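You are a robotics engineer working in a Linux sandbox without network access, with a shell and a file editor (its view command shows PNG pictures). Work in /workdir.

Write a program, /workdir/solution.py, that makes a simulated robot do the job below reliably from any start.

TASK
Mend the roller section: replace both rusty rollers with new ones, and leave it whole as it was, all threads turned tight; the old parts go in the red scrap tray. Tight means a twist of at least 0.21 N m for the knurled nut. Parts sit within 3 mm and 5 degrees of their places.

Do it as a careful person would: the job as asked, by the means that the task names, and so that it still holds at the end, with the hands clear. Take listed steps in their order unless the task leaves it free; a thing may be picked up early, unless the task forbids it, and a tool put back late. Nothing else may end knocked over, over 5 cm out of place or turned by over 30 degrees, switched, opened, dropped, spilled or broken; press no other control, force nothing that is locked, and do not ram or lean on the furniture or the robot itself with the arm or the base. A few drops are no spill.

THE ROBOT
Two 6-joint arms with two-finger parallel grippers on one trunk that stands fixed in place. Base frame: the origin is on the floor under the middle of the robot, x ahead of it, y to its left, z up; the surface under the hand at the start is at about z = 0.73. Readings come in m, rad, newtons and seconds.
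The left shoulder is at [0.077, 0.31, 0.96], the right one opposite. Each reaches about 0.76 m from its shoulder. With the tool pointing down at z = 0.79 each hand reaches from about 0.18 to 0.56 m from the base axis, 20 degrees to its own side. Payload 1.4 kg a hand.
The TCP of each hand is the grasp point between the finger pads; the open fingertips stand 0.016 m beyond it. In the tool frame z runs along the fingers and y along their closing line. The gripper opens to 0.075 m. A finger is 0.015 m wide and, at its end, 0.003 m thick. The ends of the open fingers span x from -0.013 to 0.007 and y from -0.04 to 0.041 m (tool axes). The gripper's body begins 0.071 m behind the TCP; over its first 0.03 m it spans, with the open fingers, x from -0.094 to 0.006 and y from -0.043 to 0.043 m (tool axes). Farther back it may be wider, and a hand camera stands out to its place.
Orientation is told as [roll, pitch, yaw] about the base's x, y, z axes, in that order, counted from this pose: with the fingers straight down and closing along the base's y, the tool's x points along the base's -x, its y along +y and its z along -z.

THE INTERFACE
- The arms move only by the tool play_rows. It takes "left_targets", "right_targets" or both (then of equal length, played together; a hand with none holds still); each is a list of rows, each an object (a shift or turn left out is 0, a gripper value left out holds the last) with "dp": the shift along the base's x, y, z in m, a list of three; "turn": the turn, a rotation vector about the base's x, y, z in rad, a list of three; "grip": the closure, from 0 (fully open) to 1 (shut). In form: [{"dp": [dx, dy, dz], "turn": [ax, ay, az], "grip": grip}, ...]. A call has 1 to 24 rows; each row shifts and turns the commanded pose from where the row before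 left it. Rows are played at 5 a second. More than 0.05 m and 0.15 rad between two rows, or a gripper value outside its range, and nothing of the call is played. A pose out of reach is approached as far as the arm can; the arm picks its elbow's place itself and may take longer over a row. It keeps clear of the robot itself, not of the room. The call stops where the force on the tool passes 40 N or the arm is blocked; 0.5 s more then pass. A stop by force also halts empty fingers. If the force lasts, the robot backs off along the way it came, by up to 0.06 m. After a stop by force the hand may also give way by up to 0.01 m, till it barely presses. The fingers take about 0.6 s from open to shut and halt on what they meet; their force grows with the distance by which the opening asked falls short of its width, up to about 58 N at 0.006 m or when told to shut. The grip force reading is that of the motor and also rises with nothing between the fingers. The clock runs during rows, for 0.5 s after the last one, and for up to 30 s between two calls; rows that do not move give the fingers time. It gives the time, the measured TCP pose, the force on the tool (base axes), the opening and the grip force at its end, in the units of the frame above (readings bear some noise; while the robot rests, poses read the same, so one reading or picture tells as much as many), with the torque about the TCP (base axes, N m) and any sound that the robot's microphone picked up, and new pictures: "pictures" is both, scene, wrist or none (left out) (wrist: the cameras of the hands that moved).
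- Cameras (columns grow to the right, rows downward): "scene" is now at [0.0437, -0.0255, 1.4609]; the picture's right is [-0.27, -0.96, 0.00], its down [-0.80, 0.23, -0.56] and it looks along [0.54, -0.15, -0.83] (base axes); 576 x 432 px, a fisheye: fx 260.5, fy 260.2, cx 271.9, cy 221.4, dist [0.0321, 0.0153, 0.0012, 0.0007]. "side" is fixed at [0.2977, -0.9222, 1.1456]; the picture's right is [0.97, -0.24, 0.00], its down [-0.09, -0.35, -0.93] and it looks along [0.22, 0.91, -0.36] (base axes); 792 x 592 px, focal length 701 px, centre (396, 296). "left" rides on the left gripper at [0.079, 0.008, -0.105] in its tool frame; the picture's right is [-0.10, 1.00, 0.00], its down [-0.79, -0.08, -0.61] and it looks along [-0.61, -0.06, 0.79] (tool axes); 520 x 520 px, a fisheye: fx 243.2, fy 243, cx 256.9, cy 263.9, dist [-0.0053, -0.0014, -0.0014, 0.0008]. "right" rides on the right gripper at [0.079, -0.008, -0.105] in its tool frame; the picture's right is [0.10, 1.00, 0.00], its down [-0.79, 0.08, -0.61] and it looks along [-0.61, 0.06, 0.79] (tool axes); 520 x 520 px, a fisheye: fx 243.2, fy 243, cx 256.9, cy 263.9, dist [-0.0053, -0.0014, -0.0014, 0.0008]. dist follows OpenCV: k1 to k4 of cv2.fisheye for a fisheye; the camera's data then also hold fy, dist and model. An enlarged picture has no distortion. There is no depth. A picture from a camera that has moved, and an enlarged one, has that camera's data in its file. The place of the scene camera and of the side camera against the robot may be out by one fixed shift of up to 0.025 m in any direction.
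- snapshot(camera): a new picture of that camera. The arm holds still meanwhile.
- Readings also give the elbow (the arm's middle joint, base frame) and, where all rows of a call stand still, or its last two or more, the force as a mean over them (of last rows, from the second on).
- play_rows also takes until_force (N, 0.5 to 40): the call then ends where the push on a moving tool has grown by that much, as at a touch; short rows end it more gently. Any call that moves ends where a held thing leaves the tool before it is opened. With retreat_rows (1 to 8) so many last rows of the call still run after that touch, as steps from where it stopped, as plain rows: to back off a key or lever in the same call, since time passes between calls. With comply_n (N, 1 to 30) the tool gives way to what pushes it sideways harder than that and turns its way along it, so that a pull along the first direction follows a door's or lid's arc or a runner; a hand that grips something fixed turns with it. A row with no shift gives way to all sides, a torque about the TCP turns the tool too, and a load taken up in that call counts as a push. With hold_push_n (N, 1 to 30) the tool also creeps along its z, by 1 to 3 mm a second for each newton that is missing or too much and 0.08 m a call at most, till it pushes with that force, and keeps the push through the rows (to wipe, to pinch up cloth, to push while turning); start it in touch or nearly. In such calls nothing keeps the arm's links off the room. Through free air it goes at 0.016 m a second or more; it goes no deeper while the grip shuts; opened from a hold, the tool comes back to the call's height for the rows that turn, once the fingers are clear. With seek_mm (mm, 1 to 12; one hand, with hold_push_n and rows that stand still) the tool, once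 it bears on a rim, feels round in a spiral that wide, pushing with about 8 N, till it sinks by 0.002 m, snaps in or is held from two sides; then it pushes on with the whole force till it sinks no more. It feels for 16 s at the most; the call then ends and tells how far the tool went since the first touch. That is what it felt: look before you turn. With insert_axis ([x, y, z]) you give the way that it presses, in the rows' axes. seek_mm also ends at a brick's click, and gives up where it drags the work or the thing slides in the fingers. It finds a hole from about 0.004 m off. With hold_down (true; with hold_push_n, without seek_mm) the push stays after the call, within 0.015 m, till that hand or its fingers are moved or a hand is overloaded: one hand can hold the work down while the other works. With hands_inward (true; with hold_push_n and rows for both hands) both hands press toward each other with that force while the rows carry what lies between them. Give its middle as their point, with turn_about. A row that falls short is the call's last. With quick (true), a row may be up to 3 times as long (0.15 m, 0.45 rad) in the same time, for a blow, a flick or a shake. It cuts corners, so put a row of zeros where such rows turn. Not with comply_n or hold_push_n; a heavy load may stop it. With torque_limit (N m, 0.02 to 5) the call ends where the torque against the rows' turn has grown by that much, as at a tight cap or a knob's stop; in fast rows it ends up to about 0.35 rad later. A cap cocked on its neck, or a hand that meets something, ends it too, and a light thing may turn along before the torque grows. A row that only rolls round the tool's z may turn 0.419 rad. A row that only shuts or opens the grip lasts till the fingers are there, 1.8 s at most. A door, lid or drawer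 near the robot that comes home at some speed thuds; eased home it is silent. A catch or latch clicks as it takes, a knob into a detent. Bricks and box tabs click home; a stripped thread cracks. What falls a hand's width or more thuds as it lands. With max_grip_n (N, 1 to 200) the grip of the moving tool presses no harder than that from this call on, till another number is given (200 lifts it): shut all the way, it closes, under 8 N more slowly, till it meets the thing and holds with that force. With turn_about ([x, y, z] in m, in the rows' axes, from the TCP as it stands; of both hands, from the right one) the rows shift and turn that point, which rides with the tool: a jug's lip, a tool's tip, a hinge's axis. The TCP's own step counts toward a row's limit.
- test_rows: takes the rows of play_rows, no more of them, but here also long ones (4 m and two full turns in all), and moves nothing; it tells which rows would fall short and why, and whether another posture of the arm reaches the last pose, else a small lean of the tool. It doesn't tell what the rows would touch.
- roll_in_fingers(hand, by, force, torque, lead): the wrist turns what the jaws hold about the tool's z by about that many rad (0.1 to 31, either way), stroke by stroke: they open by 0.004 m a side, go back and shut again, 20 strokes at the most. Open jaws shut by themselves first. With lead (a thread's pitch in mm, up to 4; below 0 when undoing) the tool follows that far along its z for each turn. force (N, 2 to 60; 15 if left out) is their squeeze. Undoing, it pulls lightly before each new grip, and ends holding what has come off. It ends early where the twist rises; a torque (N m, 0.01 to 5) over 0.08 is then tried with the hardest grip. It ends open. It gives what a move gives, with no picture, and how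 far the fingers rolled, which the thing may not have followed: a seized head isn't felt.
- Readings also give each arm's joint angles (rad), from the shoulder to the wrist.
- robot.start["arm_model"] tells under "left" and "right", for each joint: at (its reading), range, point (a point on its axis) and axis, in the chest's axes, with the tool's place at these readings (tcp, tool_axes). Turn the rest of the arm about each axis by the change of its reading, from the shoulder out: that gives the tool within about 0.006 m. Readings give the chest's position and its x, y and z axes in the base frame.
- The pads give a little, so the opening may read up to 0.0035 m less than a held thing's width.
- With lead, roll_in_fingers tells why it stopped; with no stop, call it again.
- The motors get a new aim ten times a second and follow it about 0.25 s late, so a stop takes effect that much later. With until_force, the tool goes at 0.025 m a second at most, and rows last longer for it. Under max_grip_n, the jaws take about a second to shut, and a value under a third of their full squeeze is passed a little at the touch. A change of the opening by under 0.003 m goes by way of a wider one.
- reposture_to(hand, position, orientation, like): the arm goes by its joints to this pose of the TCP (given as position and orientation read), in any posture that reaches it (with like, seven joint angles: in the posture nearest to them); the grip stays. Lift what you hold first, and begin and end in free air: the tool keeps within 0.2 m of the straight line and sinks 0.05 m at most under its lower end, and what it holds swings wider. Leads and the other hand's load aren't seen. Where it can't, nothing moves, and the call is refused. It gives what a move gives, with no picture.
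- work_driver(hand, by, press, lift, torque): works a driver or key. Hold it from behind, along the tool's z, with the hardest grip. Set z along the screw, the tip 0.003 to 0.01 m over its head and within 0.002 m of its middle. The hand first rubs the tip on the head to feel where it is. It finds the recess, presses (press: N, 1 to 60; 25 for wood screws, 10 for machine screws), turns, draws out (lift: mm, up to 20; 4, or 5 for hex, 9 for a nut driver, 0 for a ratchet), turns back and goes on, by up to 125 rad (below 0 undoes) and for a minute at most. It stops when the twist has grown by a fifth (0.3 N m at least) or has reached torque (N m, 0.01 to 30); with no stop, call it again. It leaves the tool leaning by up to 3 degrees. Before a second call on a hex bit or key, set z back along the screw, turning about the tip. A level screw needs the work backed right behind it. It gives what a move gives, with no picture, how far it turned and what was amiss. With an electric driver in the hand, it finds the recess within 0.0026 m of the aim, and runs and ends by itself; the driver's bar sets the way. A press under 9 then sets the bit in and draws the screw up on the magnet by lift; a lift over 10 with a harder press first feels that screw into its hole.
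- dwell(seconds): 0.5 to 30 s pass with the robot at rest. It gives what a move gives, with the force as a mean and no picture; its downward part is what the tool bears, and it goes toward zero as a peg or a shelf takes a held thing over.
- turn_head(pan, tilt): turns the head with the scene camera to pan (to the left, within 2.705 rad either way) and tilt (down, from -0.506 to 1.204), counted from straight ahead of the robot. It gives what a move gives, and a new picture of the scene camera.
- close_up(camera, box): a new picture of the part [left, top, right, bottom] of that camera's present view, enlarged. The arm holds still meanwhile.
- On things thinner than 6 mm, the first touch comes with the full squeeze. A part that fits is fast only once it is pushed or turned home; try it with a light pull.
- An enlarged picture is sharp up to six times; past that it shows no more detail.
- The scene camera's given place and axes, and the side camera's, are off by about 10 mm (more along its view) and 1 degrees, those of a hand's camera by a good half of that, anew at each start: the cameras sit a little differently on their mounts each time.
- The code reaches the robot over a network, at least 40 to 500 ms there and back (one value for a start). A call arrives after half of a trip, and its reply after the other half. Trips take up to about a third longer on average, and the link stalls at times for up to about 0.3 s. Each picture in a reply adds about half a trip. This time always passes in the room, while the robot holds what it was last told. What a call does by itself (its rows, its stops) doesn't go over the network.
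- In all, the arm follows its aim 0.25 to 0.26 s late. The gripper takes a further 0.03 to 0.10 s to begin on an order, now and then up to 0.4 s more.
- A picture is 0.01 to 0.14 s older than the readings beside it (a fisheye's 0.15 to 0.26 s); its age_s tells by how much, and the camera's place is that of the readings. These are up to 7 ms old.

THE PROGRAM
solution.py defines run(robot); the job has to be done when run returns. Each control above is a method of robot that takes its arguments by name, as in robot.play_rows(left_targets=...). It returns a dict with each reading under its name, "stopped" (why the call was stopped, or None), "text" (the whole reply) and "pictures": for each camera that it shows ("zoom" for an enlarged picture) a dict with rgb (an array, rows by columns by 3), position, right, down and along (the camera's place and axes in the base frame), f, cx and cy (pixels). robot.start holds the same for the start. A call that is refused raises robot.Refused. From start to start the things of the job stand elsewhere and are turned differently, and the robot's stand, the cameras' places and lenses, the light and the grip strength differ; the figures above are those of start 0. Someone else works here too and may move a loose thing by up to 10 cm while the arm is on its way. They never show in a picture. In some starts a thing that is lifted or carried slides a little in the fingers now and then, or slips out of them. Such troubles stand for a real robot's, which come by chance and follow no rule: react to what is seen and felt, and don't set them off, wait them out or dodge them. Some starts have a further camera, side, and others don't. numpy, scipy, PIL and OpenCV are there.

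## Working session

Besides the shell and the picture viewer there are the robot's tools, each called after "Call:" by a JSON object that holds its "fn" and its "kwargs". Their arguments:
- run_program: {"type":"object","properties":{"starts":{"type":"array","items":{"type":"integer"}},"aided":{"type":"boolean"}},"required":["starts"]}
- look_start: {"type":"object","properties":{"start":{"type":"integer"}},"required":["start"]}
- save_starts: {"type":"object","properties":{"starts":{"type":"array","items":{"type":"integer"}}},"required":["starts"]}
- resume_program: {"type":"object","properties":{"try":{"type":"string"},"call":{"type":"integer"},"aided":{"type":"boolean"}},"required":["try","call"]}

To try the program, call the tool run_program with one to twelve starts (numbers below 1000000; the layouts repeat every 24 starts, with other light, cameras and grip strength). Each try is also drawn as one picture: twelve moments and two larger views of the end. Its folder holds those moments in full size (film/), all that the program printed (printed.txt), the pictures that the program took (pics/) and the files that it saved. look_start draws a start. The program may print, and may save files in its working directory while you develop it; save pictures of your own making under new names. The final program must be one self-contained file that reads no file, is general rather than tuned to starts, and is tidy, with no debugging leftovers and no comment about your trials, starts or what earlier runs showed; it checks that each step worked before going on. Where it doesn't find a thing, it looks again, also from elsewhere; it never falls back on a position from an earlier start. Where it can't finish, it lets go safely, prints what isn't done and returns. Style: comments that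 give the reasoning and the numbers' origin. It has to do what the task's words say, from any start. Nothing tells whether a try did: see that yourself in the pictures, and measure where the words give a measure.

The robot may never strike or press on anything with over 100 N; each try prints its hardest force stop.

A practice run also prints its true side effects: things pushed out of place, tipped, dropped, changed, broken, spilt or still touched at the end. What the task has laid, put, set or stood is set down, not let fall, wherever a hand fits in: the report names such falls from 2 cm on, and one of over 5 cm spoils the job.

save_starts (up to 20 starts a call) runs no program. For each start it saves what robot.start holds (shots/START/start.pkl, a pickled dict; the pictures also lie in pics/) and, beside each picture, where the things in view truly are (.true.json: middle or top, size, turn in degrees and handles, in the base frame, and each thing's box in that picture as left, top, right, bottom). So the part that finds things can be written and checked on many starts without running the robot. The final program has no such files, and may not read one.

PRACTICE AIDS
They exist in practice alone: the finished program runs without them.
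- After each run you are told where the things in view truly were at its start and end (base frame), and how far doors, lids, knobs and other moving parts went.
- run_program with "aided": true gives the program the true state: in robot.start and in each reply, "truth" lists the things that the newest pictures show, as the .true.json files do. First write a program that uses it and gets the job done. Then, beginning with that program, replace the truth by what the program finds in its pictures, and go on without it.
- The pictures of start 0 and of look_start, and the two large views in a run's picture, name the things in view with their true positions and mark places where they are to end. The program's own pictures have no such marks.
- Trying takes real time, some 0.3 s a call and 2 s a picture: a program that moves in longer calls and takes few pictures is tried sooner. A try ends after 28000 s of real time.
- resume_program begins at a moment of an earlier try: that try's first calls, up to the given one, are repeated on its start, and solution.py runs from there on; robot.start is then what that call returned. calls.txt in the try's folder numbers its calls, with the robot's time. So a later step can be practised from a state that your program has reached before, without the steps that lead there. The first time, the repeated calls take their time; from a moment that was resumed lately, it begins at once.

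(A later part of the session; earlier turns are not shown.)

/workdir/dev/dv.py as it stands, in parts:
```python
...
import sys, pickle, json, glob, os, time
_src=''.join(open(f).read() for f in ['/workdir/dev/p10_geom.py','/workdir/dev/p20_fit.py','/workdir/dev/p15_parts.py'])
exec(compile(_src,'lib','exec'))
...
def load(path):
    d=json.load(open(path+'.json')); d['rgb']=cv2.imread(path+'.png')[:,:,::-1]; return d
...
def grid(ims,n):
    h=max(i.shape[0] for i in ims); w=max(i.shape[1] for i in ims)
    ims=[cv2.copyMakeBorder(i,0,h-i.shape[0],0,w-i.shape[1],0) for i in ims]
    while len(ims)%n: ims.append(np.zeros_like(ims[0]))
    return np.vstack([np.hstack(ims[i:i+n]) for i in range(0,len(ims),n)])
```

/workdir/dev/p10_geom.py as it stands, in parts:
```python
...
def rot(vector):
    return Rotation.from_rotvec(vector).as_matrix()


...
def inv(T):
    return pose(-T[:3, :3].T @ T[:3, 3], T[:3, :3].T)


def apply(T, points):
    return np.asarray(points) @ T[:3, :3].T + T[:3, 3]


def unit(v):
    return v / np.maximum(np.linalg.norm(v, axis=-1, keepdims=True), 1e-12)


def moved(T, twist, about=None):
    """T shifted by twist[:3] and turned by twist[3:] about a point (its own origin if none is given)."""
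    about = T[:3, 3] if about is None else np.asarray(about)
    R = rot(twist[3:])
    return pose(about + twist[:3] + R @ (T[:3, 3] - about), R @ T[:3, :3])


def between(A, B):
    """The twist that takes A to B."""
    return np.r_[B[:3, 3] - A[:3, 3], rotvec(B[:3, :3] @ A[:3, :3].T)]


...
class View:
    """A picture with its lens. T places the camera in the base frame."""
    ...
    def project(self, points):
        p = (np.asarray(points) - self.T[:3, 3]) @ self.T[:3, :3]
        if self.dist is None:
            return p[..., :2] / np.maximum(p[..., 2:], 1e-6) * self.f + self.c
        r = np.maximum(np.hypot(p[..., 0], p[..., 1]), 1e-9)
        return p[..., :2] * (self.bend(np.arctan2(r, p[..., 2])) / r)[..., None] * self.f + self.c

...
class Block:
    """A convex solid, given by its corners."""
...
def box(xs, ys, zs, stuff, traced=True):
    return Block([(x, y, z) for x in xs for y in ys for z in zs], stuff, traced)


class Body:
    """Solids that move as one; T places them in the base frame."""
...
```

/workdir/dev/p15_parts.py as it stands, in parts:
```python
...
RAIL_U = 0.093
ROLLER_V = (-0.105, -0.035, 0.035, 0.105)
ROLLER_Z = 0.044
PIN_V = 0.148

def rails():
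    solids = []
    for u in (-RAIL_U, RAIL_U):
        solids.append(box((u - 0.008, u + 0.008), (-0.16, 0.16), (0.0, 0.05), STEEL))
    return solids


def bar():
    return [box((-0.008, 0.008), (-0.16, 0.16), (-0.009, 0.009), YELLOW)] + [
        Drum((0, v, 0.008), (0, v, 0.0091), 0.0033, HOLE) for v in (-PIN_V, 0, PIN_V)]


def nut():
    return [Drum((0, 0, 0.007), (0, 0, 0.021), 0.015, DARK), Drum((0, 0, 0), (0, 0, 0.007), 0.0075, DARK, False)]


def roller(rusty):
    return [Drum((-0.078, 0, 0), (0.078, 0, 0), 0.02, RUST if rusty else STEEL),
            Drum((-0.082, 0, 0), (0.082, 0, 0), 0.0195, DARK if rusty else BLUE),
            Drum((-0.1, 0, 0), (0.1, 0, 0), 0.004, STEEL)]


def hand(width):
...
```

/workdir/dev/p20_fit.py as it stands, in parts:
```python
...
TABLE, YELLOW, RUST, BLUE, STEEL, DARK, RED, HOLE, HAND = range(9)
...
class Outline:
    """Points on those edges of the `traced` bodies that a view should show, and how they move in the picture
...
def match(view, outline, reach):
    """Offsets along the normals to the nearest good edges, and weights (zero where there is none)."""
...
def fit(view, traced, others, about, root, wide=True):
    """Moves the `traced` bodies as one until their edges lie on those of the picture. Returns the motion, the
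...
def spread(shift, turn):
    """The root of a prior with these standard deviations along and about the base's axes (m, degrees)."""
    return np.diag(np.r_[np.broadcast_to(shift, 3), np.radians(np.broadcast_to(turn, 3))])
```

View /workdir/tmp/a.png

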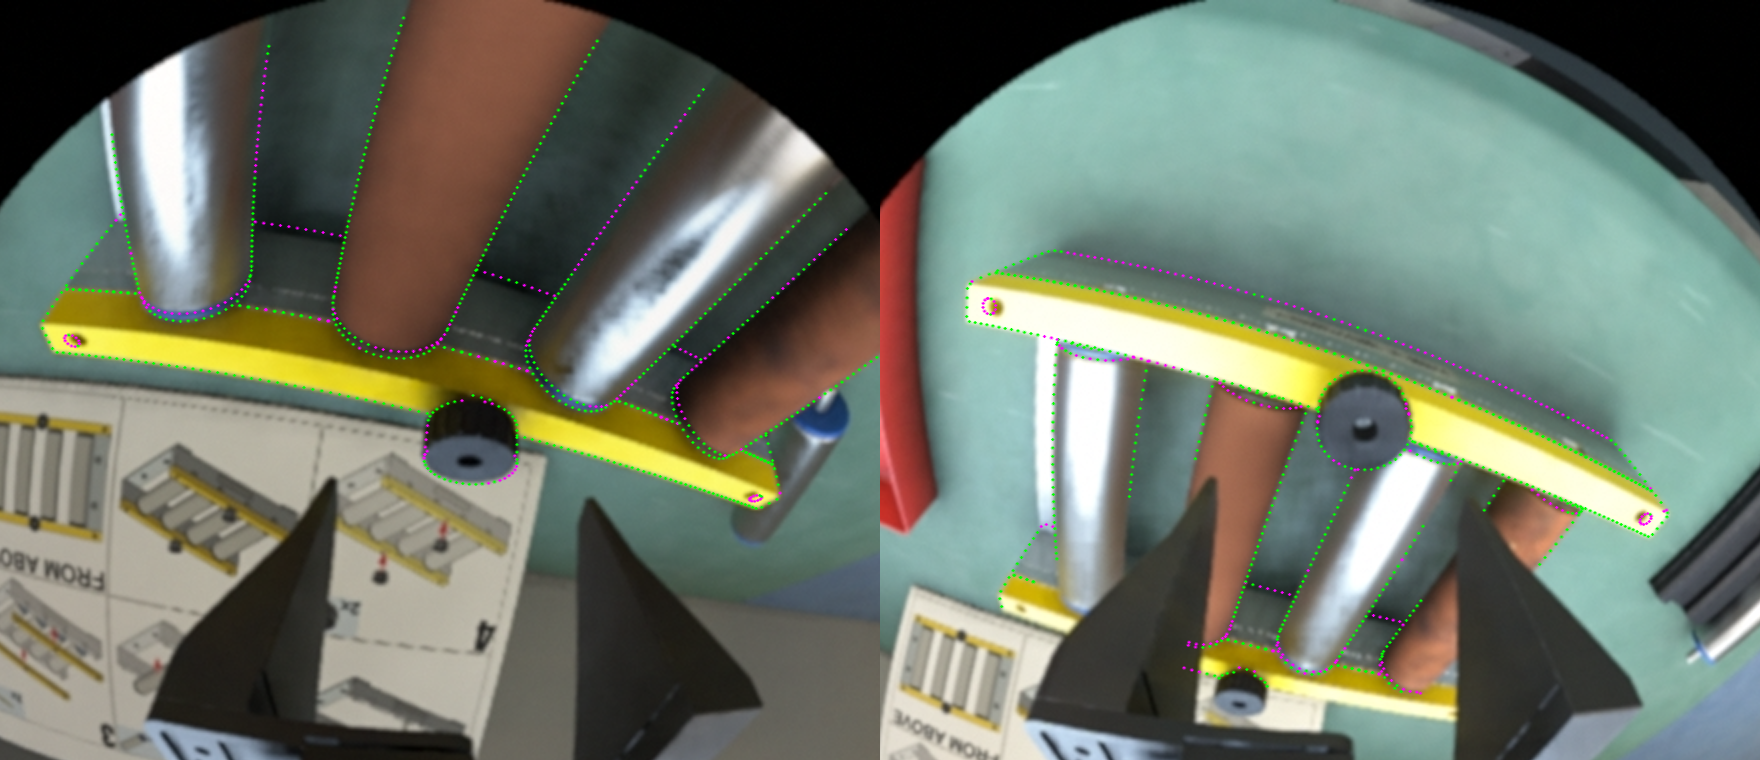

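```bash
cd /workdir; sed -i 's/^PIN_V = 0.148/PIN_V = 0.145/' dev/p15_parts.py; cat > dev/p30_kin.py <<'EOF'


DOWN = np.diag([-1.0, 1.0, -1.0])


def tool_axes(yaw, lean=0.0):
    """The tool pointing down, leant so that its tip is ahead of the wrist, then turned about the vertical."""
    return rot(Z * yaw) @ rot(-Y * lean) @ DOWN


class Chain:
    """The joints of one arm, from robot.start["arm_model"]."""

    def __init__(self, model, chest):
        self.used = [i for i, (low, high) in enumerate(model["range"]) if high > low]
        self.at, self.range, points, axes = (np.array(model[k], float)[self.used]
                                             for k in ("at", "range", "point", "axis"))
        self.points, self.axes = apply(chest, points), unit(axes) @ chest[:3, :3].T
        self.cross = np.array([np.cross(np.eye(3), a) for a in self.axes])
        self.tool = chest @ pose(model["tcp"], Rotation.from_matrix(np.transpose(model["tool_axes"])).as_matrix())

    def forward(self, q):
        """The tool's pose, its twist for each joint, and a point on each joint's axis."""
        angle = (q - self.at)[:, None, None]
        turns = np.eye(3) + np.sin(angle) * self.cross + (1 - np.cos(angle)) * (self.cross @ self.cross)
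        R, t = np.eye(3), np.zeros(3)
        points, axes = np.empty((6, 3)), np.empty((6, 3))
        for i in range(6):
            points[i], axes[i] = R @ self.points[i] + t, R @ self.axes[i]
            R = R @ turns[i]
            t = points[i] - R @ self.points[i]
        T = pose(t, R) @ self.tool
        return T, np.vstack([np.cross(axes, T[:3, 3] - points).T, axes.T]), points

    def solve(self, T, q):
        """The joint angles next to q that give pose T, and by how much they miss it (m)."""
        scale = np.array([1, 1, 1, 0.25, 0.25, 0.25])
        for _ in range(40):
            now, J, _ = self.forward(q)
            error = between(now, T) * scale
            if np.abs(error).max() < 2e-6:
                break
            J = J * scale[:, None]
            step = np.linalg.solve(J.T @ J + 2e-5 * np.eye(6), J.T @ error)
            q = np.clip(q + step * min(1, 0.4 / np.abs(step).max()), *self.range.T)
        return q, np.linalg.norm(error)
EOF
cat > dev/x_base.py <<'EOF'

import pickle
np.set_printoptions(precision=2,suppress=True,linewidth=170)
OUT=open('out.txt','w')
def P(*a): print(*a,file=OUT); OUT.flush()
def mm(t): return np.r_[t[:3]*1e3,np.degrees(t[3:])]
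LOG=[]
class Rb:
    def __init__(s,robot):
        s.r=robot; s.last=robot.start; s.n=0
        chest=pose(s.last['chest position'])
        s.K={h:Chain(robot.start['arm_model'][h],chest) for h in ('left','right')}
        s.qc={h:s.q(h) for h in s.K}
    def pose(s,h): return pose(s.last[h+'_position'],Rotation.from_euler('xyz',s.last[h+'_orientation']).as_matrix()@DOWN)
    def q(s,h): return s.K[h].solve(s.pose(h),np.array(s.last[h+'_joint angles'])[s.K[h].used])[0]
    def call(s,name,tag='',**k):
        r=getattr(s.r,name)(**k); s.n+=1
        if 'left_position' in r: s.last=r
        LOG.append(dict(n=s.n,name=name,tag=tag,args=k,qc={h:v.copy() for h,v in s.qc.items()},q={h:s.q(h) for h in s.K},r={a:b for a,b in {**s.last,**r}.items() if a!='pictures'},pics={c:{a:(b if a!='rgb' else cv2.imencode('.png',b)[1]) for a,b in p.items()} for c,p in r.get('pictures',{}).items()}))
        return r
    def play(s,h,qs,grip=None,tag='',**k):
        rows=[]; T=s.K[h].forward(s.qc[h])[0]
        for q in qs:
            T2=s.K[h].forward(q)[0]; t=between(T,T2); T=T2
            rows.append({'dp':t[:3].tolist(),'turn':t[3:].tolist()})
            if grip is not None: rows[-1]['grip']=grip
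        s.qc[h]=qs[-1].copy()
        for i in range(0,len(rows),24): r=s.call('play_rows',tag,**{h+'_targets':rows[i:i+24]},**k)
        s.show(h,tag); return r
    def goq(s,h,q,pad=5,n=None,**k):
        q0=s.qc[h]; t=between(s.K[h].forward(q0)[0],s.K[h].forward(q)[0])
        n=n or int(max(1,np.ceil(np.linalg.norm(t[:3])/0.025),np.ceil(np.linalg.norm(t[3:])/0.1),np.ceil(np.abs(q-q0).max()/0.1)))
        return s.play(h,[q0+(q-q0)*(i+1)/n for i in range(n)]+[q]*pad,**k)
    def go(s,h,T,**k):
        q,miss=s.K[h].solve(T,s.qc[h])
        if miss>1e-3: P('MISS',miss)
        return s.goq(h,q,**k)
    def show(s,h,tag=''):
        r=s.last
        P(s.n,tag,'t',r['time'],'p',r[h+'_position'],'e',np.round((s.qc[h]-s.q(h))*1e3).astype(int),'F',r[h+'_contact_force'],'T',r[h+'_torque'],'w',r[h+'_grip_width'],r['stopped'] or '')
    def snap(s,c,tag=''): return s.call('snapshot',tag,camera=c)
    def zoom(s,c,box,tag=''): return s.call('close_up',tag,camera=c,box=box)
    def save(s): pickle.dump(dict(start={a:b for a,b in s.r.start.items() if a!='pictures'},log=LOG),open('log.pkl','wb'))
def TL(p,yaw,lean=0): return pose(p,tool_axes(np.radians(yaw),np.radians(lean)))
def run(robot):
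    b=Rb(robot)
    try: main(b)
    finally: b.save()
EOF
cat > dev/e2.py <<'EOF'
def main(b):
    h='right'
    b.go('left',TL([0.27,0.42,0.98],0))
    b.go(h,TL([0.34,-0.19,0.89],10,10)); q0=b.qc[h].copy(); b.snap(h,'base')
    for j in range(6):
        for sg in (1,-1):
            d=np.eye(6)[j]*sg*0.11
            b.goq(h,q0+d,pad=2); b.goq(h,q0,pad=6); b.snap(h,'j%d%+d'%(j,sg))
    for p,yaw,lean in [([0.30,-0.19,0.86],0,0),([0.30,-0.19,0.86],40,0),([0.30,-0.19,0.86],90,0),([0.30,-0.19,0.86],-40,0),([0.30,-0.19,0.86],-80,0),([0.30,-0.19,0.86],-30,20),([0.30,-0.19,0.86],30,20),
         ([0.40,-0.09,0.86],0,0),([0.40,-0.29,0.86],0,0),([0.488,-0.19,0.86],0,0),([0.488,-0.19,0.86],90,0),([0.488,-0.19,0.86],-80,0),([0.488,-0.19,0.86],-40,20),([0.488,-0.19,0.86],50,20),([0.488,-0.19,0.86],10,35),([0.40,-0.19,0.96],10,10)]:
        b.go(h,TL(p,yaw,lean),pad=7); b.snap(h,'p%d_%d'%(yaw,lean))
    b.go(h,TL([0.30,-0.02,0.88],0,-25),pad=7)
    for g in (0,0.5,1):
        b.goq(h,b.qc[h],grip=g); b.snap(h,'fing'); b.zoom(h,[130,200,410,420],'fingz')
    b.zoom(h,[230,215,320,305],'fingz2')
    b.go(h,TL([0.34,0.08,0.88],0,0),pad=7,grip=0); b.snap('side','prof'); b.snap('scene')
EOF
cat dev/p10_geom.py dev/p20_fit.py dev/p15_parts.py dev/p30_kin.py dev/x_base.py dev/e2.py > solution.py
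```

```text
(no output)
```

Call:
{"fn": "run_program", "kwargs": {"starts": [1]}}

```text
start 1: the program ran to its end; ended at 145 s after 87 calls; force stops 0; side effects: none; picture: runs/005_start1/film.png
truly, at the start (base frame, m): steel roller middle [0.324, 0.208, 0.758], turned -98.0 degrees; steel roller middle [0.395, -0.155, 0.774], turned -90.0 degrees; steel roller middle [0.518, 0.042, 0.75], turned 126.0 degrees; steel roller middle [0.395, -0.295, 0.774], turned -90.0 degrees; guide bar middle [0.302, -0.19, 0.789], turned -90.0 degrees; guide bar middle [0.488, -0.19, 0.789], turned -90.0 degrees; knurled nut middle [0.302, -0.19, 0.808], turned -90.0 degrees; knurled nut middle [0.488, -0.19, 0.808], turned -90.0 degrees; rusty roller middle [0.395, -0.085, 0.774], turned -90.0 degrees; rusty roller middle [0.395, -0.225, 0.774], turned -90.0 degrees; red scrap tray top [0.365, -0.525, 0.733], turned -90.0 degrees; roller cradle middle [0.319, 0.172, 0.74], turned -98.0 degrees; scrap tray middle [0.365, -0.525, 0.752], turned -90.0 degrees; leaflet middle [0.707, -0.303, 0.863], turned -87.0 degrees
truly, at the end (base frame, m): steel roller middle [0.324, 0.208, 0.758], turned -98.0 degrees; steel roller middle [0.395, -0.155, 0.774], turned -90.0 degrees; steel roller middle [0.518, 0.042, 0.75], turned 126.0 degrees; steel roller middle [0.395, -0.295, 0.774], turned -90.0 degrees; guide bar middle [0.302, -0.19, 0.789], turned -90.0 degrees; guide bar middle [0.488, -0.19, 0.789], turned -90.0 degrees; knurled nut middle [0.302, -0.19, 0.808], turned -90.0 degrees; knurled nut middle [0.488, -0.19, 0.808], turned -90.0 degrees; rusty roller middle [0.395, -0.085, 0.774], turned -90.0 degrees; rusty roller middle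 [0.395, -0.225, 0.774], turned -90.0 degrees; red scrap tray top [0.365, -0.525, 0.733], turned -90.0 degrees; roller cradle middle [0.319, 0.172, 0.74], turned -98.0 degrees; spare reflector middle [0.345, 0.635, 0.739], turned 10.0 degrees; brown mailer right inner wall middle [0.31, 0.761, 0.731], turned to 0.0 degrees (shut 90.0, open 0.0); brown mailer right wall top middle [0.31, 0.795, 0.731], turned to 0.0 degrees (shut 90.0, open 0.0)
truly, parts that move: brown mailer right inner wall turns from 90 (shut) to 0 (open) degrees: 0 at the start, 0 to 0 on the way, 0 at the end; brown mailer right wall top turns from 90 (shut) to 0 (open) degrees: 0 at the start, 0 to 0 on the way, 0 at the end
```

```bash
cd /workdir; sed -i "s#'/workdir/dev/p15_parts.py'\]#'/workdir/dev/p15_parts.py','/workdir/dev/p30_kin.py']#" dev/dv.py; cat >> dev/dv.py <<'EOF'
def getlog(run): return pickle.load(open(glob.glob(f'/workdir/runs/{run}*/log.pkl')[0],'rb'))
def getview(e,c=None):
    p=dict(e['pics'][c] if c else list(e['pics'].values())[0]); p['rgb']=cv2.imdecode(p['rgb'],1); return View(p)
def gettool(r,h): return pose(r[h+'_position'],Rotation.from_euler('xyz',r[h+'_orientation']).as_matrix()@DOWN)
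def whole(F):
    B=[Body(rails(),F)]
    for u in (-RAIL_U,RAIL_U):
        B+= [Body(bar(),F@pose((u,0,0.059))),Body(nut(),F@pose((u,0,0.068)))]
    for i,v in enumerate(ROLLER_V): B.append(Body(roller(i%2==1),F@pose((0,v,ROLLER_Z))))
    return B
def bgr(v): return v.rgb[:,:,::-1].astype(np.uint8).copy()
EOF
cat > tmp/t2.py <<'EOF'
exec(open('/workdir/dev/dv.py').read())
F=pose((0.395,-0.19,0.73))
L=getlog('005'); K=Chain(L['start']['arm_model']['right'],pose(L['start']['chest position']))
D=[]
for e in L['log']:
    if 'right' not in e['pics'] or e['tag'].startswith('fing'): continue
    v=getview(e); r=e['r']; T=gettool(r,'right')
    H=Body(hand(r['right_grip_width']),T)
    M,share,info=fit(v,whole(F),[H],v.T[:3,3],spread(0.008,3))
    q=e['q']['right']; Tt=inv(M)@T
    dq=K.solve(Tt,q)[0]-q
    print('%-8s %.2f'%(e['tag'],share),np.round(mm(between(T,Tt)),1),'dq',np.round(dq*1e3).astype(int),'e',np.round((e['qc']['right']-q)*1e3).astype(int),'q',np.round(q,1))
    D.append((e['tag'],q,e['qc']['right'],T,Tt,info,v.T))
pickle.dump(D,open('tmp/D5.pkl','wb'))
ims=[bgr(getview(e)) for e in L['log'] if e['tag'] in('fingz','fingz2')]
cv2.imwrite('tmp/a.png',grid(ims,2))
EOF
python3 tmp/t2.py
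```

```text
base     0.77 [ 0.2 -8.2  0.5 -1.1 -0.9  1.8] dq [-10 -18  19 -11  15 -46] e [  4  16  14 -16  12  15] q [0.4 0.2 2.  0.8 1.6 0.2]
j0+1     0.76 [-0.7 -6.8  0.4 -1.1 -1.   2.2] dq [ -4 -21  22 -13  17 -46] e [ -4  13  13 -15  11  12] q [0.4 0.2 2.  0.8 1.6 0.2]
j0-1     0.77 [-0.1 -8.3  0.3 -1.2 -1.   1.8] dq [-10 -19  21 -12  17 -46] e [  6  13  11 -15  11  12] q [0.4 0.2 2.  0.8 1.6 0.2]
j1+1     0.77 [ 0.  -8.4  0.  -1.1 -0.9  1.9] dq [-10 -17  20 -12  17 -46] e [  5 -13   7 -11  10  12] q [0.4 0.2 2.  0.8 1.6 0.2]
j1-1     0.77 [-0.2 -8.3  0.4 -1.2 -1.   1.8] dq [-10 -20  22 -13  17 -45] e [  5  11   6 -10  10  11] q [0.4 0.2 2.  0.8 1.6 0.2]
j2+1     0.76 [-0.3 -8.3  0.1 -1.1 -1.   1.9] dq [ -9 -20  23 -13  17 -45] e [  5   9 -11  -9  10  12] q [0.4 0.2 2.  0.8 1.6 0.2]
j2-1     0.76 [-0.2 -8.3  0.5 -1.1 -1.   1.8] dq [-10 -21  23 -13  16 -45] e [ 4  9 14 -7  9 11] q [0.4 0.2 2.  0.8 1.6 0.2]
j3+1     0.78 [-0.  -8.2  0.4 -1.1 -1.   1.8] dq [-10 -19  20 -11  17 -45] e [  4  10  12 -18   9  10] q [0.4 0.2 2.  0.8 1.6 0.2]
j3-1     0.76 [ 0.  -7.9  0.5 -1.1 -1.   1.8] dq [ -9 -19  21 -12  16 -45] e [ 4 10 10 13 10 11] q [0.4 0.2 2.  0.8 1.6 0.2]
j4+1     0.75 [ 0.3 -8.6  0.5 -1.4 -1.1  1.8] dq [ -9 -19  21 -13  20 -46] e [  4  10  10  11 -12  11] q [0.4 0.2 2.  0.8 1.6 0.2]
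j4-1     0.78 [ 0.1 -8.  -0.  -1.1 -1.   1.8] dq [-10 -18  21 -13  15 -46] e [ 3  9  9 10 18 11] q [0.4 0.2 2.  0.8 1.6 0.2]
j5+1     0.76 [-0.4 -7.4 -0.  -1.1 -1.   1.7] dq [ -8 -19  23 -14  16 -42] e [  3   9   8  11  14 -12] q [0.4 0.2 2.  0.8 1.6 0.2]
j5-1     0.77 [ 0.  -7.9  0.2 -1.2 -1.   1.8] dq [ -9 -19  21 -13  16 -45] e [ 3 10  6 11 14 17] q [0.4 0.2 2.  0.8 1.6 0.2]
p0_0     0.71 [-0.8 -7.9 -0.3 -1.2 -1.3  1.9] dq [ -5 -24  27 -18  25 -39] e [  5  17   9  13 -14  12] q [0.4 0.2 2.  0.8 1.6 0.4]
p40_0    0.74 [ 6.1 -7.2  0.8 -1.  -1.2  1.9] dq [-12  -4   1  -9  24 -46] e [  6  15  -2  10 -13 -13] q [ 0.5  0.2  2.1  0.8  1.6 -0.2]
p90_0    0.74 [11.7  0.7  1.5 -1.2 -1.4  1.9] dq [  1  21 -28  -4  31 -33] e [  9 -26  18  -6 -12 -16] q [ 0.6  0.2  2.1  0.8  1.6 -1. ]
p-40_0   0.76 [-8.2 -4.5 -1.  -0.7 -1.   2.5] dq [  7 -39  47 -23  17 -37] e [ -5 -19   9  -5 -12  17] q [0.3 0.2 2.1 0.8 1.6 1. ]
p-80_0   0.75 [-11.1   2.2  -0.7  -0.7  -1.3   2.5] dq [ 32 -46  50 -21  17 -11] e [ -6 -20  13 -13 -13  16] q [0.3 0.1 2.2 0.8 1.6 1.6]
p-30_20  0.79 [-6.7 -5.1  0.2 -0.9 -0.7  1.6] dq [  7 -38  38 -12  15 -26] e [  5 -19  13 -16  16 -11] q [0.5 0.  2.3 0.7 1.8 1. ]
p30_20   0.78 [ 3.2 -7.   1.  -1.6 -1.3  1.7] dq [ -9 -10   6  -5  20 -48] e [ -8 -15  11 -14 -16 -15] q [ 0.4 -0.   2.4  0.5  1.6 -0.1]
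p0_0     0.71 [-1.7 -7.5 -1.3 -0.6 -1.1  2. ] dq [ -3 -27  48 -32  18 -39] e [  7  25 -22  15  10  14] q [0.5 0.7 1.4 1.1 1.6 0.5]
p0_0     0.68 [-2.8 -7.8 -0.9 -0.9 -0.6  2.2] dq [ -8 -19  32 -23  18 -47] e [ -2 -26   4  -7   5 -13] q [0.  0.5 1.7 1.  1.6 0. ]
p0_0     0.82 [-1.4 -8.1 -0.9 -1.1 -0.8  2. ] dq [ -6 -29  54 -35  20 -41] e [  3  27 -22  18   5  17] q [0.2 0.9 1.  1.3 1.6 0.2]
p90_0    0.69 [ 9.8  0.9  0.4 -1.4 -1.5  2.1] dq [  8  19 -31  -5  32 -28] e [  8 -30   6 -10   8 -12] q [ 0.3  0.8  1.2  1.2  1.6 -1.2]
p-80_0   0.77 [-12.7   4.1  -0.9  -0.6  -1.1   2.5] dq [ 20 -57 100 -60  14 -23] e [ -6 -30   5 -10   7  16] q [0.2 0.8 1.3 1.1 1.6 1.5]
p-40_20  0.75 [-8.7 -3.9 -0.7 -1.1 -0.3  1.6] dq [  5 -38  67 -37  16 -27] e [  7 -33  11 -12  15 -14] q [0.3 0.7 1.4 0.9 1.8 1. ]
p50_20   0.74 [ 5.3 -4.8 -0.3 -1.8 -1.4  1.8] dq [  0   3  -2 -10  27 -40] e [ -4 -32  12 -12 -11 -15] q [ 0.2  0.6  1.5  0.8  1.4 -0.6]
p10_35   0.78 [-0.7 -8.8  0.1 -1.9 -0.7  1.2] dq [-10 -12  20 -13  13 -44] e [  9 -30  15 -19  19  15] q [0.3 0.4 1.9 0.2 1.6 0.1]
p10_10   0.77 [-0.7 -8.5  0.3 -1.4 -0.9  1.8] dq [ -7 -20  26 -15  22 -42] e [  9 -24 -18  16  -8  15] q [0.3 0.4 1.5 1.1 1.6 0.1]
```

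View /workdir/tmp/a.png

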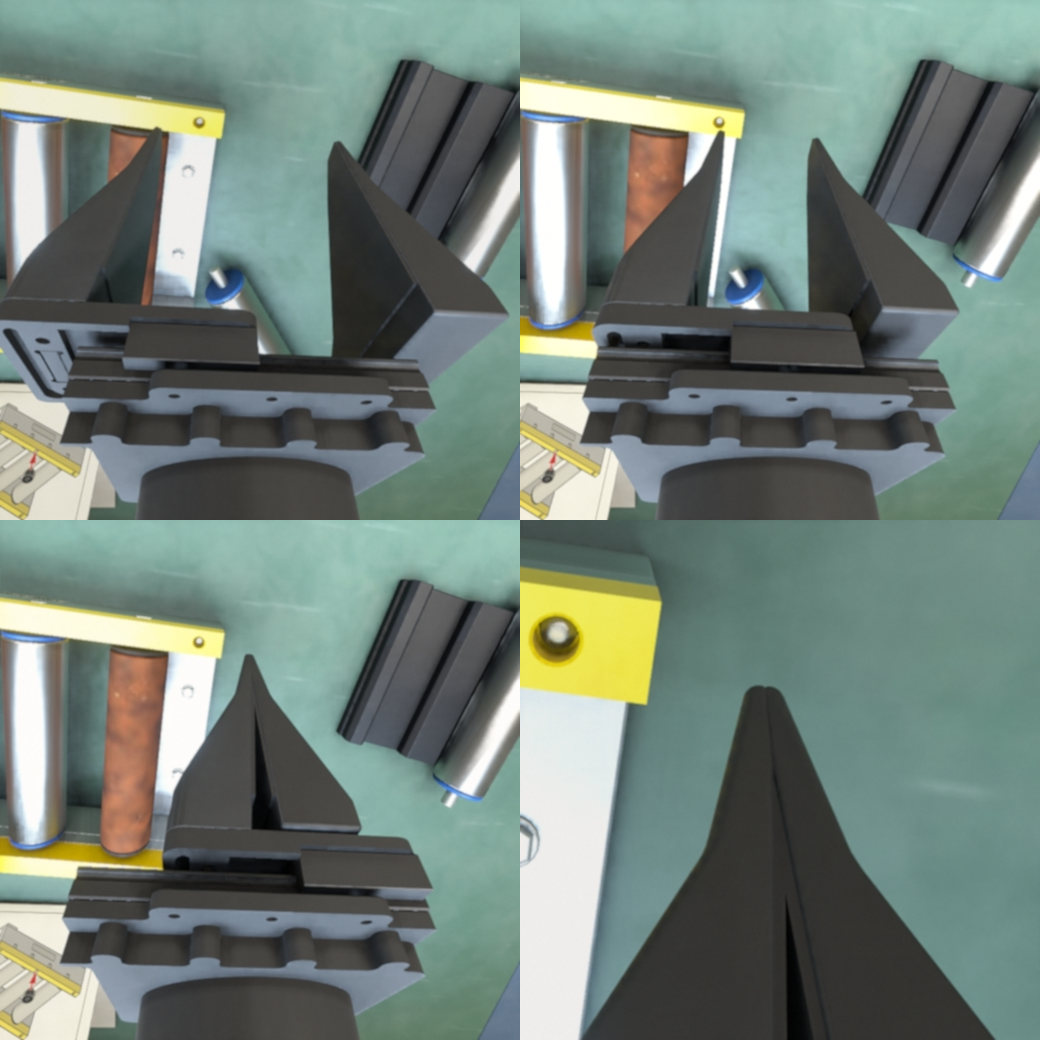

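```bash
cd /workdir; cat > tmp/t3.py <<'EOF'
exec(open('/workdir/dev/dv.py').read())
L=getlog('005'); K=Chain(L['start']['arm_model']['right'],pose(L['start']['chest position']))
D=pickle.load(open('tmp/D5.pkl','rb'))
def feats(q,qc,T,use):
    _,J,pts=K.forward(q); R=T[:3,:3]
    cols=[J]; sd=[0.03]*6
    cols.append(np.block([[R,np.zeros((3,3))],[np.zeros((3,3)),R]])); sd+=[0.006]*3+[0.01]*3
    if 'g' in use:
        ax=J[3:].T
        masses=[(1,(pts[1]+pts[2])/2,1.4),(2,(pts[2]+pts[3])/2,1.0),(3,pts[4],0.45),(4,pts[5],0.4),(5,apply(T,(-0.044,0,-0.1)),0.7)]
        tau=np.array([sum(np.cross(c-pts[j],-9.81*m*Z)@ax[j] for k,c,m in masses if k>=j) for j in range(6)])
        cols.append(J*tau); sd+=[0.004,0.004,0.004,0.01,0.01,0.01]
    if 'b' in use:
        cols.append(J*np.clip((qc-q)/np.array([.005,.012,.01,.012,.012,.012]),-1,1)); sd+=[0.004]*6
    if 's' in use:
        cols.append(J*(q-np.array([.3,.4,1.7,.9,1.57,.2]))); sd+=[0.01]*6
    if 'f' in use:
        p=T[:3,3]-(0.395,-0.19,0.73)
        cols.append(np.c_[np.r_[np.eye(3),np.zeros((3,3))],np.r_[np.cross(Z,p),Z]]); sd+=[0.005]*3+[0.01]
    return np.hstack(cols),np.array(sd)
for use in ('','g','b','gb','gbs','gbf'):
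    A=[];y=[]
    for tag,q,qc,T,Tt,info,Tc in D:
        a,sd=feats(q,qc,T,use); A.append(a); y.append(between(T,Tt))
    W=np.array([1/0.0004]*3+[1/0.003]*3)
    AA=np.vstack([a*W[:,None] for a in A])*sd; yy=np.hstack([v*W for v in y])
    x=np.linalg.solve(AA.T@AA+np.eye(len(sd)),AA.T@yy)*sd
    res=np.array([mm(v-a@x) for a,v in zip(A,y)])
    print(use,'rms',res.std(0),'max',np.abs(res).max(0)); print('   ',np.round(x*1e3,1))
EOF
python3 tmp/t3.py; python3 - <<'EOF'
exec(open('/workdir/dev/dv.py').read())
L=getlog('005')
e=[e for e in L['log'] if e['tag']=='prof'][0]; v=getview(e); T=gettool(e['r'],'right')
c=v.project(apply(T,(-0.01,0,-0.05))).astype(int); print(c)
im=bgr(v)[max(0,c[1]-170):c[1]+130,c[0]-170:c[0]+170]
cv2.imwrite('tmp/a.png',cv2.resize(im,None,fx=2.5,fy=2.5,interpolation=cv2.INTER_CUBIC))
EOF
```

```text
 rms [0.8  1.01 0.61 0.22 0.17 0.16] max [2.72 2.23 1.12 0.46 0.56 0.39]
    [ 16.1  -2.2   8.7 -17.1  19.6 -19.7   2.4  -9.3  -1.9   2.4   2.1  -1.1]
g rms [0.72 0.95 0.37 0.18 0.18 0.16] max [2.25 2.31 0.8  0.51 0.57 0.39]
    [ 15.9 -24.7  15.  -13.9  18.9 -20.    2.3  -9.2   1.2   4.1   5.6  -1.1   0.    1.6  -1.2   7.    6.6  -0. ]
b rms [0.68 0.93 0.52 0.17 0.18 0.06] max [2.29 2.02 1.1  0.38 0.56 0.16]
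    [ 16.6  -3.7  13.4 -21.3  19.8 -19.9   2.2  -9.   -2.4   2.7   3.6  -1.1  -2.4  -1.1  -1.6  -1.1  -0.9  -1. ]
gb rms [0.52 0.89 0.38 0.15 0.19 0.07] max [1.75 1.98 0.78 0.4  0.64 0.17]
    [ 16.5 -22.8   7.6 -16.2  19.4 -20.1   2.   -9.    0.5   4.    6.1  -1.1   0.    1.3   0.9   3.4  15.9   0.   -2.3  -0.8  -0.5  -1.3  -0.9  -0.8]
gbs rms [0.55 0.58 0.35 0.14 0.18 0.1 ] max [1.53 1.18 0.75 0.35 0.56 0.26]
    [ 17.4 -10.6  25.5 -23.1  20.7 -19.2   2.2  -9.2  -0.7   3.2   6.6  -1.    0.    0.   -2.    7.3   3.4   0.   -3.4  -0.7  -0.   -1.2  -1.3  -0.7  16.6   2.2  -7.1   0.3
  -5.3  -1.3]
gbf rms [0.29 0.25 0.28 0.07 0.1  0.05] max [0.78 0.7  0.7  0.24 0.35 0.12]
    [  9.7  -6.5  -2.3 -13.4  23.6 -29.7   1.8  -9.2  -0.9  -0.7   7.8  -2.2   0.    0.5   0.    3.2   1.6   0.   -2.9  -0.6  -0.3  -0.8  -2.3  -1.   -4.2   2.3  -1.7  -3.9]
[375 208]
```

View /workdir/tmp/a.png

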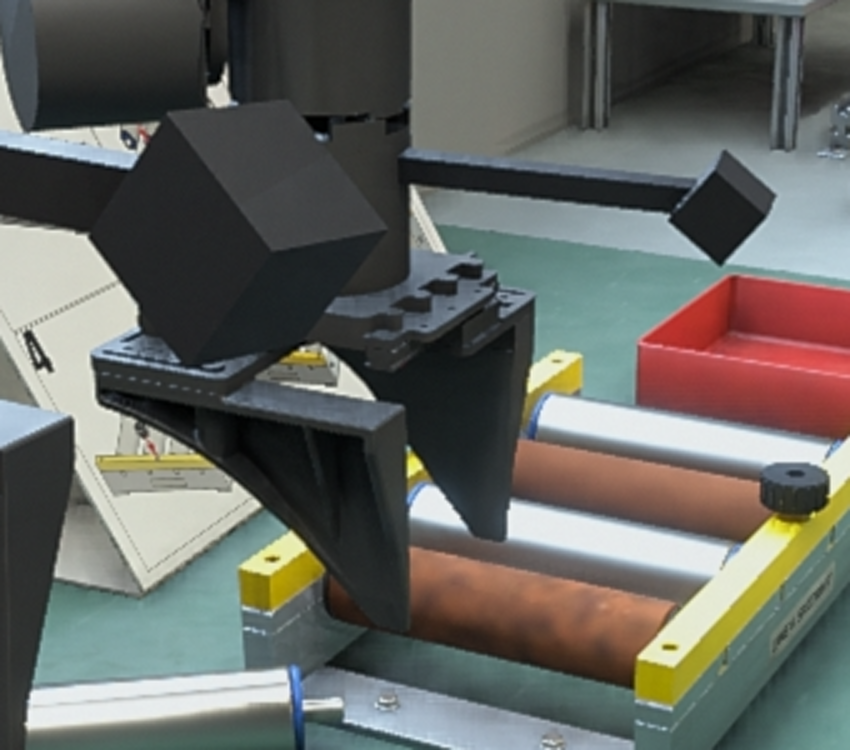

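```bash
cd /workdir; cat > tmp/t4.py <<'EOF'
exec(open('/workdir/dev/dv.py').read())
from scipy.optimize import least_squares
L=getlog('005')
E=[e for e in L['log'] if e['tag'] in('fingz','fingz2')]
V=[]
for e in E:
    v=getview(e); T=gettool(e['r'],'right'); v.T=inv(T)@v.T; V.append((v,e['r']['right_grip_width']))
print([w for v,w in V],V[0][0].T)
# hand-picked corners: (view, side, pixel)
obs={'tip_out':[(0,1,(342,143)),(1,1,(298.5,140)),(2,1,(253,136)),(2,-1,(244,135)),(1,-1,(198,132)),(0,-1,(154,129)),(3,1,(261,173)),(3,-1,(226,172))],
 'kink':[(0,1,(371,181)),(1,1,(322,178)),(2,1,(269,174)),(2,-1,(236,172)),(3,1,(330,335)),(3,-1,(186,330))],
 'base_out':[(0,1,(504,308)),(1,1,(434,305)),(2,1,(358,298))],
 'base_in':[(0,1,(437,310)),(1,1,(362,308)),(2,1,(275,305))]}
def res(x):
    r=[]
    off=x[:3]; 
    for i,(k,o) in enumerate(obs.items()):
        p=x[3+3*i:6+3*i]
        for n,s,px in o:
            v,w=V[n]; r+=list((v.project(np.array([p[0],s*(w/2+p[1]),p[2]])-off)-px)*(0.3 if n==3 else 1))
    return np.r_[r,(x[3]-0.006)*1e4,(x[5]-0.0155)*1e4]
x=least_squares(res,np.r_[0,0,0,.006,.002,.016,.006,.005,0,.006,.03,-.06,.006,.003,-.06]).x
print((x*1e3).reshape(-1,3),np.round(res(x),1))
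EOF
python3 tmp/t4.py; python3 - <<'EOF'
exec(open('/workdir/dev/dv.py').read())
L=getlog('005')
E=[e for e in L['log'] if e['tag'] in('fingz','fingz2')]
a=bgr(getview(E[0])); b=bgr(getview(E[1]))
g=lambda im:(255*(im/255.)**0.55).astype(np.uint8)
cv2.imwrite('tmp/a.png',np.hstack([cv2.resize(g(a[110:370,300:520]),None,fx=3,fy=3,interpolation=cv2.INTER_CUBIC),cv2.resize(g(b[110:370,60:450]),None,fx=3,fy=3,interpolation=cv2.INTER_CUBIC)]))
EOF
```

```text
[0.0749, 0.0381, 0.0, 0.0] [[ 0.1  -0.79 -0.61  0.08]
 [ 1.    0.08  0.06 -0.01]
 [ 0.   -0.61  0.79 -0.1 ]
 [ 0.    0.    0.    1.  ]]
[[  0.75  -7.81   5.87]
 [  6.     1.85  15.5 ]
 [  6.04   6.13  -8.92]
 [  8.03  22.69 -56.36]
 [ 11.77   1.34 -60.56]] [-0.7  0.5 -0.1 -0.1  0.4  0.1  0.6  0.3  0.5 -0.5 -0.7 -1.2  0.3  0.7 -0.1  0.1  0.1  1.5 -0.4  0.8  0.5  0.6 -0.6 -0.  -0.5 -0.3  0.5 -2.   0.4 -0.4 -0.6 -1.2  0.2
  1.5  1.1  2.  -2.4 -0.2  1.2 -1.8 -0.   0. ]
```

View /workdir/tmp/a.png

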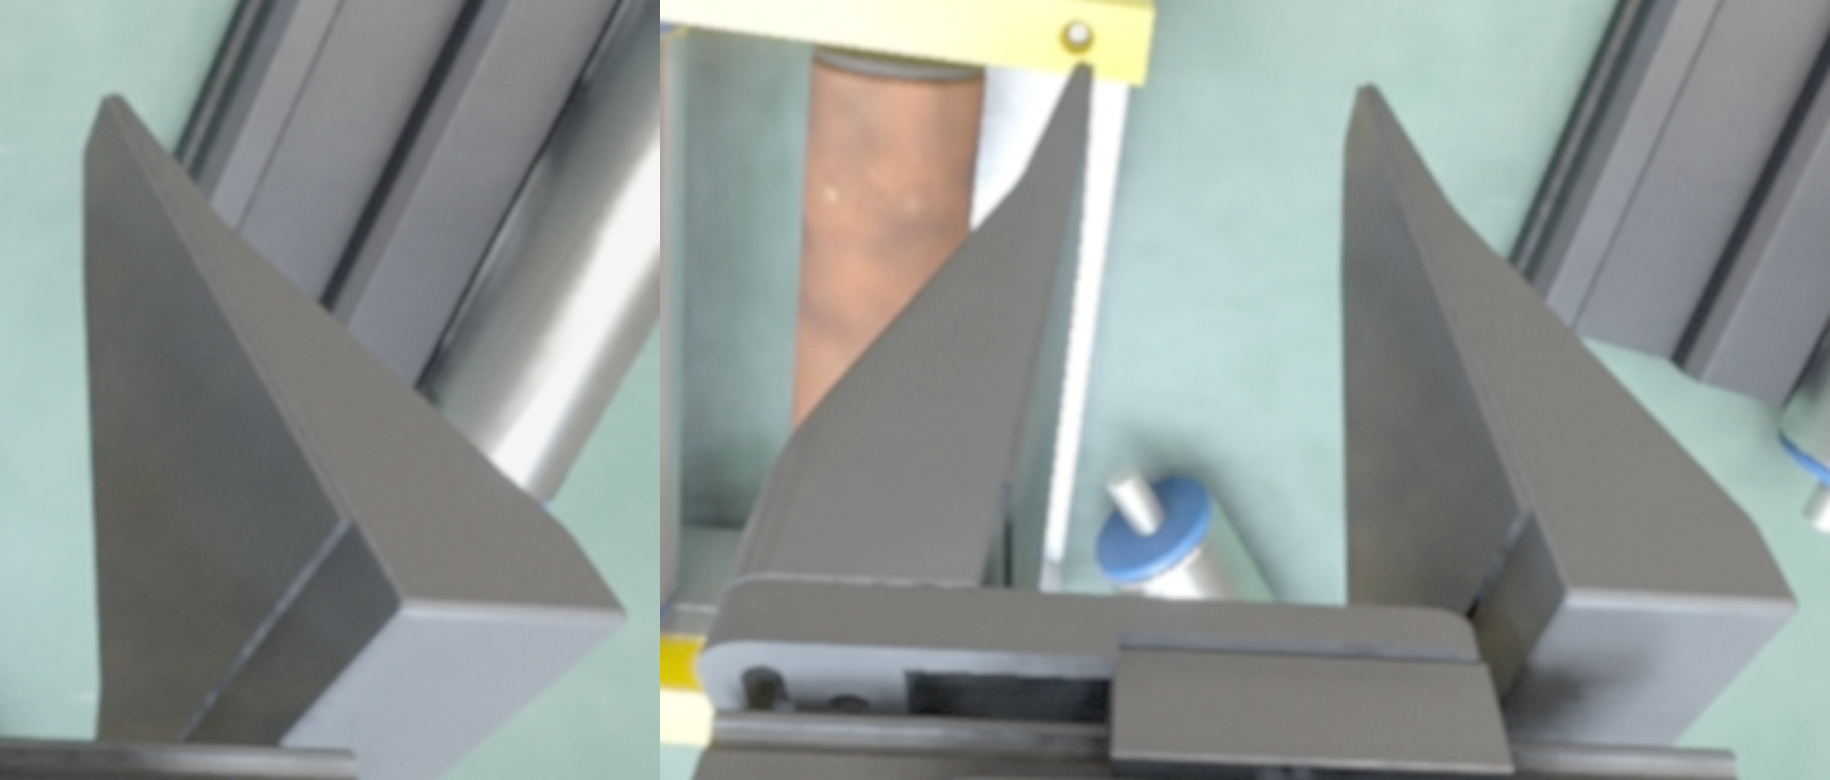

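```bash
cd /workdir; cat > tmp/t5.py <<'EOF'
exec(open('/workdir/dev/dv.py').read())
from scipy.optimize import least_squares
from scipy.sparse import lil_matrix
def fingers(w,p):
    t0,t1,t2,zk,xa,xk,xb,y0=p; x0=0.006; zb=-0.05
    out=[]
    for s in (-1,1):
        sec=[(0.016,xa,t0),(zk,xk,t1),(zb,xb,t2)]
        for a,b in zip(sec,sec[1:]):
            out.append(Block([(x,s*(w/2+y),z) for z,xf,t in (a,b) for x in (x0,xf) for y in (y0,t)],HAND))
    return out
def segs(w,p):
    t0,t1,t2,zk,xa,xk,xb,y0=p; x0=0.006; zb=-0.05
    S=[]
    for s in (-1,1):
        f=lambda x,y,z:np.array([x,s*(w/2+y),z])
        S+=[(f(x0,t0,.016),f(x0,t1,zk),12),(f(x0,t1,zk),f(x0,t2,zb),24),(f(x0,y0,.016),f(xa,y0,.016),3),(f(xa,y0,.016),f(xk,y0,zk),16),(f(xk,y0,zk),f(xb,y0,zb),16),(f(x0,y0,.016),f(x0,t0,.016),1)]
    pts=np.vstack([a+(np.arange(n)[:,None]+.5)/n*(b-a)*(0.85 if n==16 else 1) for a,b,n in S]); tan=np.vstack([np.tile(unit(b-a),(n,1)) for a,b,n in S])
    return pts,tan
p0=np.array([.002,.006,.022,-.009,-.002,-.022,-.055,0])
V=[]
for s in range(24):
    st=pickle.load(open(f'shots/{s}/start.pkl','rb'))
    for h in ('left','right'):
        v=View(st['pictures'][h]); v.T=inv(gettool(st,h))@v.T; V.append((v,st[h+'_grip_width'],None))
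L=getlog('005')
for e in L['log']:
    if e['tag']=='fingz' and e['r']['right_grip_width']>0.01:
        v=getview(e); v.T=inv(gettool(e['r'],'right'))@v.T; V.append((v,e['r']['right_grip_width'],3))
blk=Body([box((-0.096,0.008),(-0.07,0.07),(-0.2,-0.052),HAND,False)],np.eye(4))
TW=[];sh=[]
for v,w,k in V[:48]:
    M,share,info=fit(v,[Body(fingers(w,p0),np.eye(4))],[blk],v.T[:3,3],spread(0.005,0.6))
    TW.append(between(v.T,inv(M)@v.T)); sh.append(share)
TW=np.array(TW); print(np.round(sh,2))
idx=[i if k is None else k for i,(v,w,k) in enumerate(V)]
T0=[v.T.copy() for v,w,k in V]
class O: strength=Outline.strength
p=p0.copy()
for it,reach in enumerate((4,3,2.5,2,2)):
    obs=[]
    for i,(v,w,k) in enumerate(V):
        v.T=moved(T0[i],TW[idx[i]]); pts,tan=segs(w,p); o=O(); o.pixels=v.project(pts); al=unit(v.project(pts+1e-5*tan)-o.pixels); o.normals=np.c_[-al[:,1],al[:,0]]
        o.colours=np.zeros((len(pts),3)); o.free=np.ones(len(pts),bool)
        f,wt=match(v,o,reach*(1 if k is None else 1.5)); obs.append((o.pixels+f[:,None]*o.normals,o.normals,wt*(1 if k is None else 3)))
    def res(x):
        r=[]
        for i,(v,w,k) in enumerate(V):
            v.T=moved(T0[i],x[8+6*idx[i]:14+6*idx[i]]); px,n,wt=obs[i]
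            r.append(((v.project(segs(w,x[:8])[0])-px)*n).sum(1)*wt)
        r.append((x[8:].reshape(-1,6)/np.array([.005]*3+[.01]*3)).ravel()*0.4)
        return np.concatenate(r)
    N=len(obs[0][0]); S=lil_matrix((N*len(V)+288,296))
    for i in range(len(V)): S[i*N:(i+1)*N,:8]=1; S[i*N:(i+1)*N,8+6*idx[i]:14+6*idx[i]]=1
    for j in range(288): S[N*len(V)+j,8+j]=1
    r=least_squares(res,np.r_[p,TW.ravel()],jac_sparsity=S,loss='soft_l1',f_scale=0.5,x_scale=0.001,max_nfev=25,tr_options=dict(atol=1e-10,btol=1e-10))
    p=r.x[:8]; TW=r.x[8:].reshape(-1,6)
    print(p*1e3,np.median(np.abs(r.fun)),'mean',mm(TW.mean(0)),'sd',mm(TW.std(0)),'s1',mm(TW[3]))
print('left mean',mm(TW[::2].mean(0)),'right',mm(TW[1::2].mean(0)),'max',mm(np.abs(TW).max(0)))
pickle.dump(TW,open('tmp/TW.pkl','wb'))
EOF
time python3 tmp/t5.py
```

```text
[0.85 0.81 0.86 0.78 0.73 0.88 0.79 0.82 0.8  0.83 0.79 0.79 0.81 0.84 0.74 0.79 0.89 0.77 0.82 0.81 0.79 0.8  0.78 0.87 0.89 0.81 0.85 0.84 0.81 0.83 0.81 0.8  0.91
 0.85 0.79 0.76 0.81 0.6  0.83 0.82 0.77 0.78 0.83 0.74 0.81 0.9  0.9  0.63]
[  2.49   7.15  22.6  -11.21  -5.46 -28.38 -53.02   0.23] 0.16227935272167265 mean [-1.89 -0.06  0.19 -0.03  0.69 -0.02] sd [5.92 3.96 5.41 0.37 0.33 0.55] s1 [-0.24 -8.28 -0.85 -0.08  1.55  0.17]
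[  2.8    7.41  22.74 -11.68  -6.82 -27.64 -53.15   0.35] 0.1260232793995688 mean [-1.81 -0.39 -0.36 -0.08  0.79 -0.14] sd [5.95 4.   5.43 0.33 0.33 0.61] s1 [-0.26 -8.65 -1.19 -0.13  1.66  0.03]
[  2.83   7.47  22.52 -12.1   -7.   -28.2  -53.55   0.42] 0.11594316617979078 mean [-2.13 -0.4  -0.81 -0.08  0.99 -0.14] sd [5.93 3.93 5.45 0.32 0.33 0.58] s1 [-0.62 -8.57 -1.72 -0.08  1.88  0.03]
[  2.8    7.45  22.56 -12.06  -7.03 -28.15 -53.53   0.39] 0.11318756129606339 mean [-2.12 -0.42 -0.61 -0.08  0.95 -0.15] sd [5.92 3.96 5.43 0.32 0.33 0.59] s1 [-0.56 -8.55 -1.56 -0.09  1.83  0.05]
[  2.79   7.45  22.59 -12.02  -7.02 -28.1  -53.48   0.38] 0.1140648966917393 mean [-2.08 -0.43 -0.53 -0.09  0.92 -0.15] sd [5.92 3.98 5.43 0.32 0.33 0.59] s1 [-0.52 -8.54 -1.48 -0.09  1.8   0.06]
left mean [-2.6   0.02  0.7   0.05  0.88  0.22] right [-1.56 -0.88 -1.75 -0.22  0.96 -0.53] max [14.09 10.17 14.28  0.7   1.8   1.51]
real	0m13.792s
user	0m12.640s
sys	0m1.467s
```

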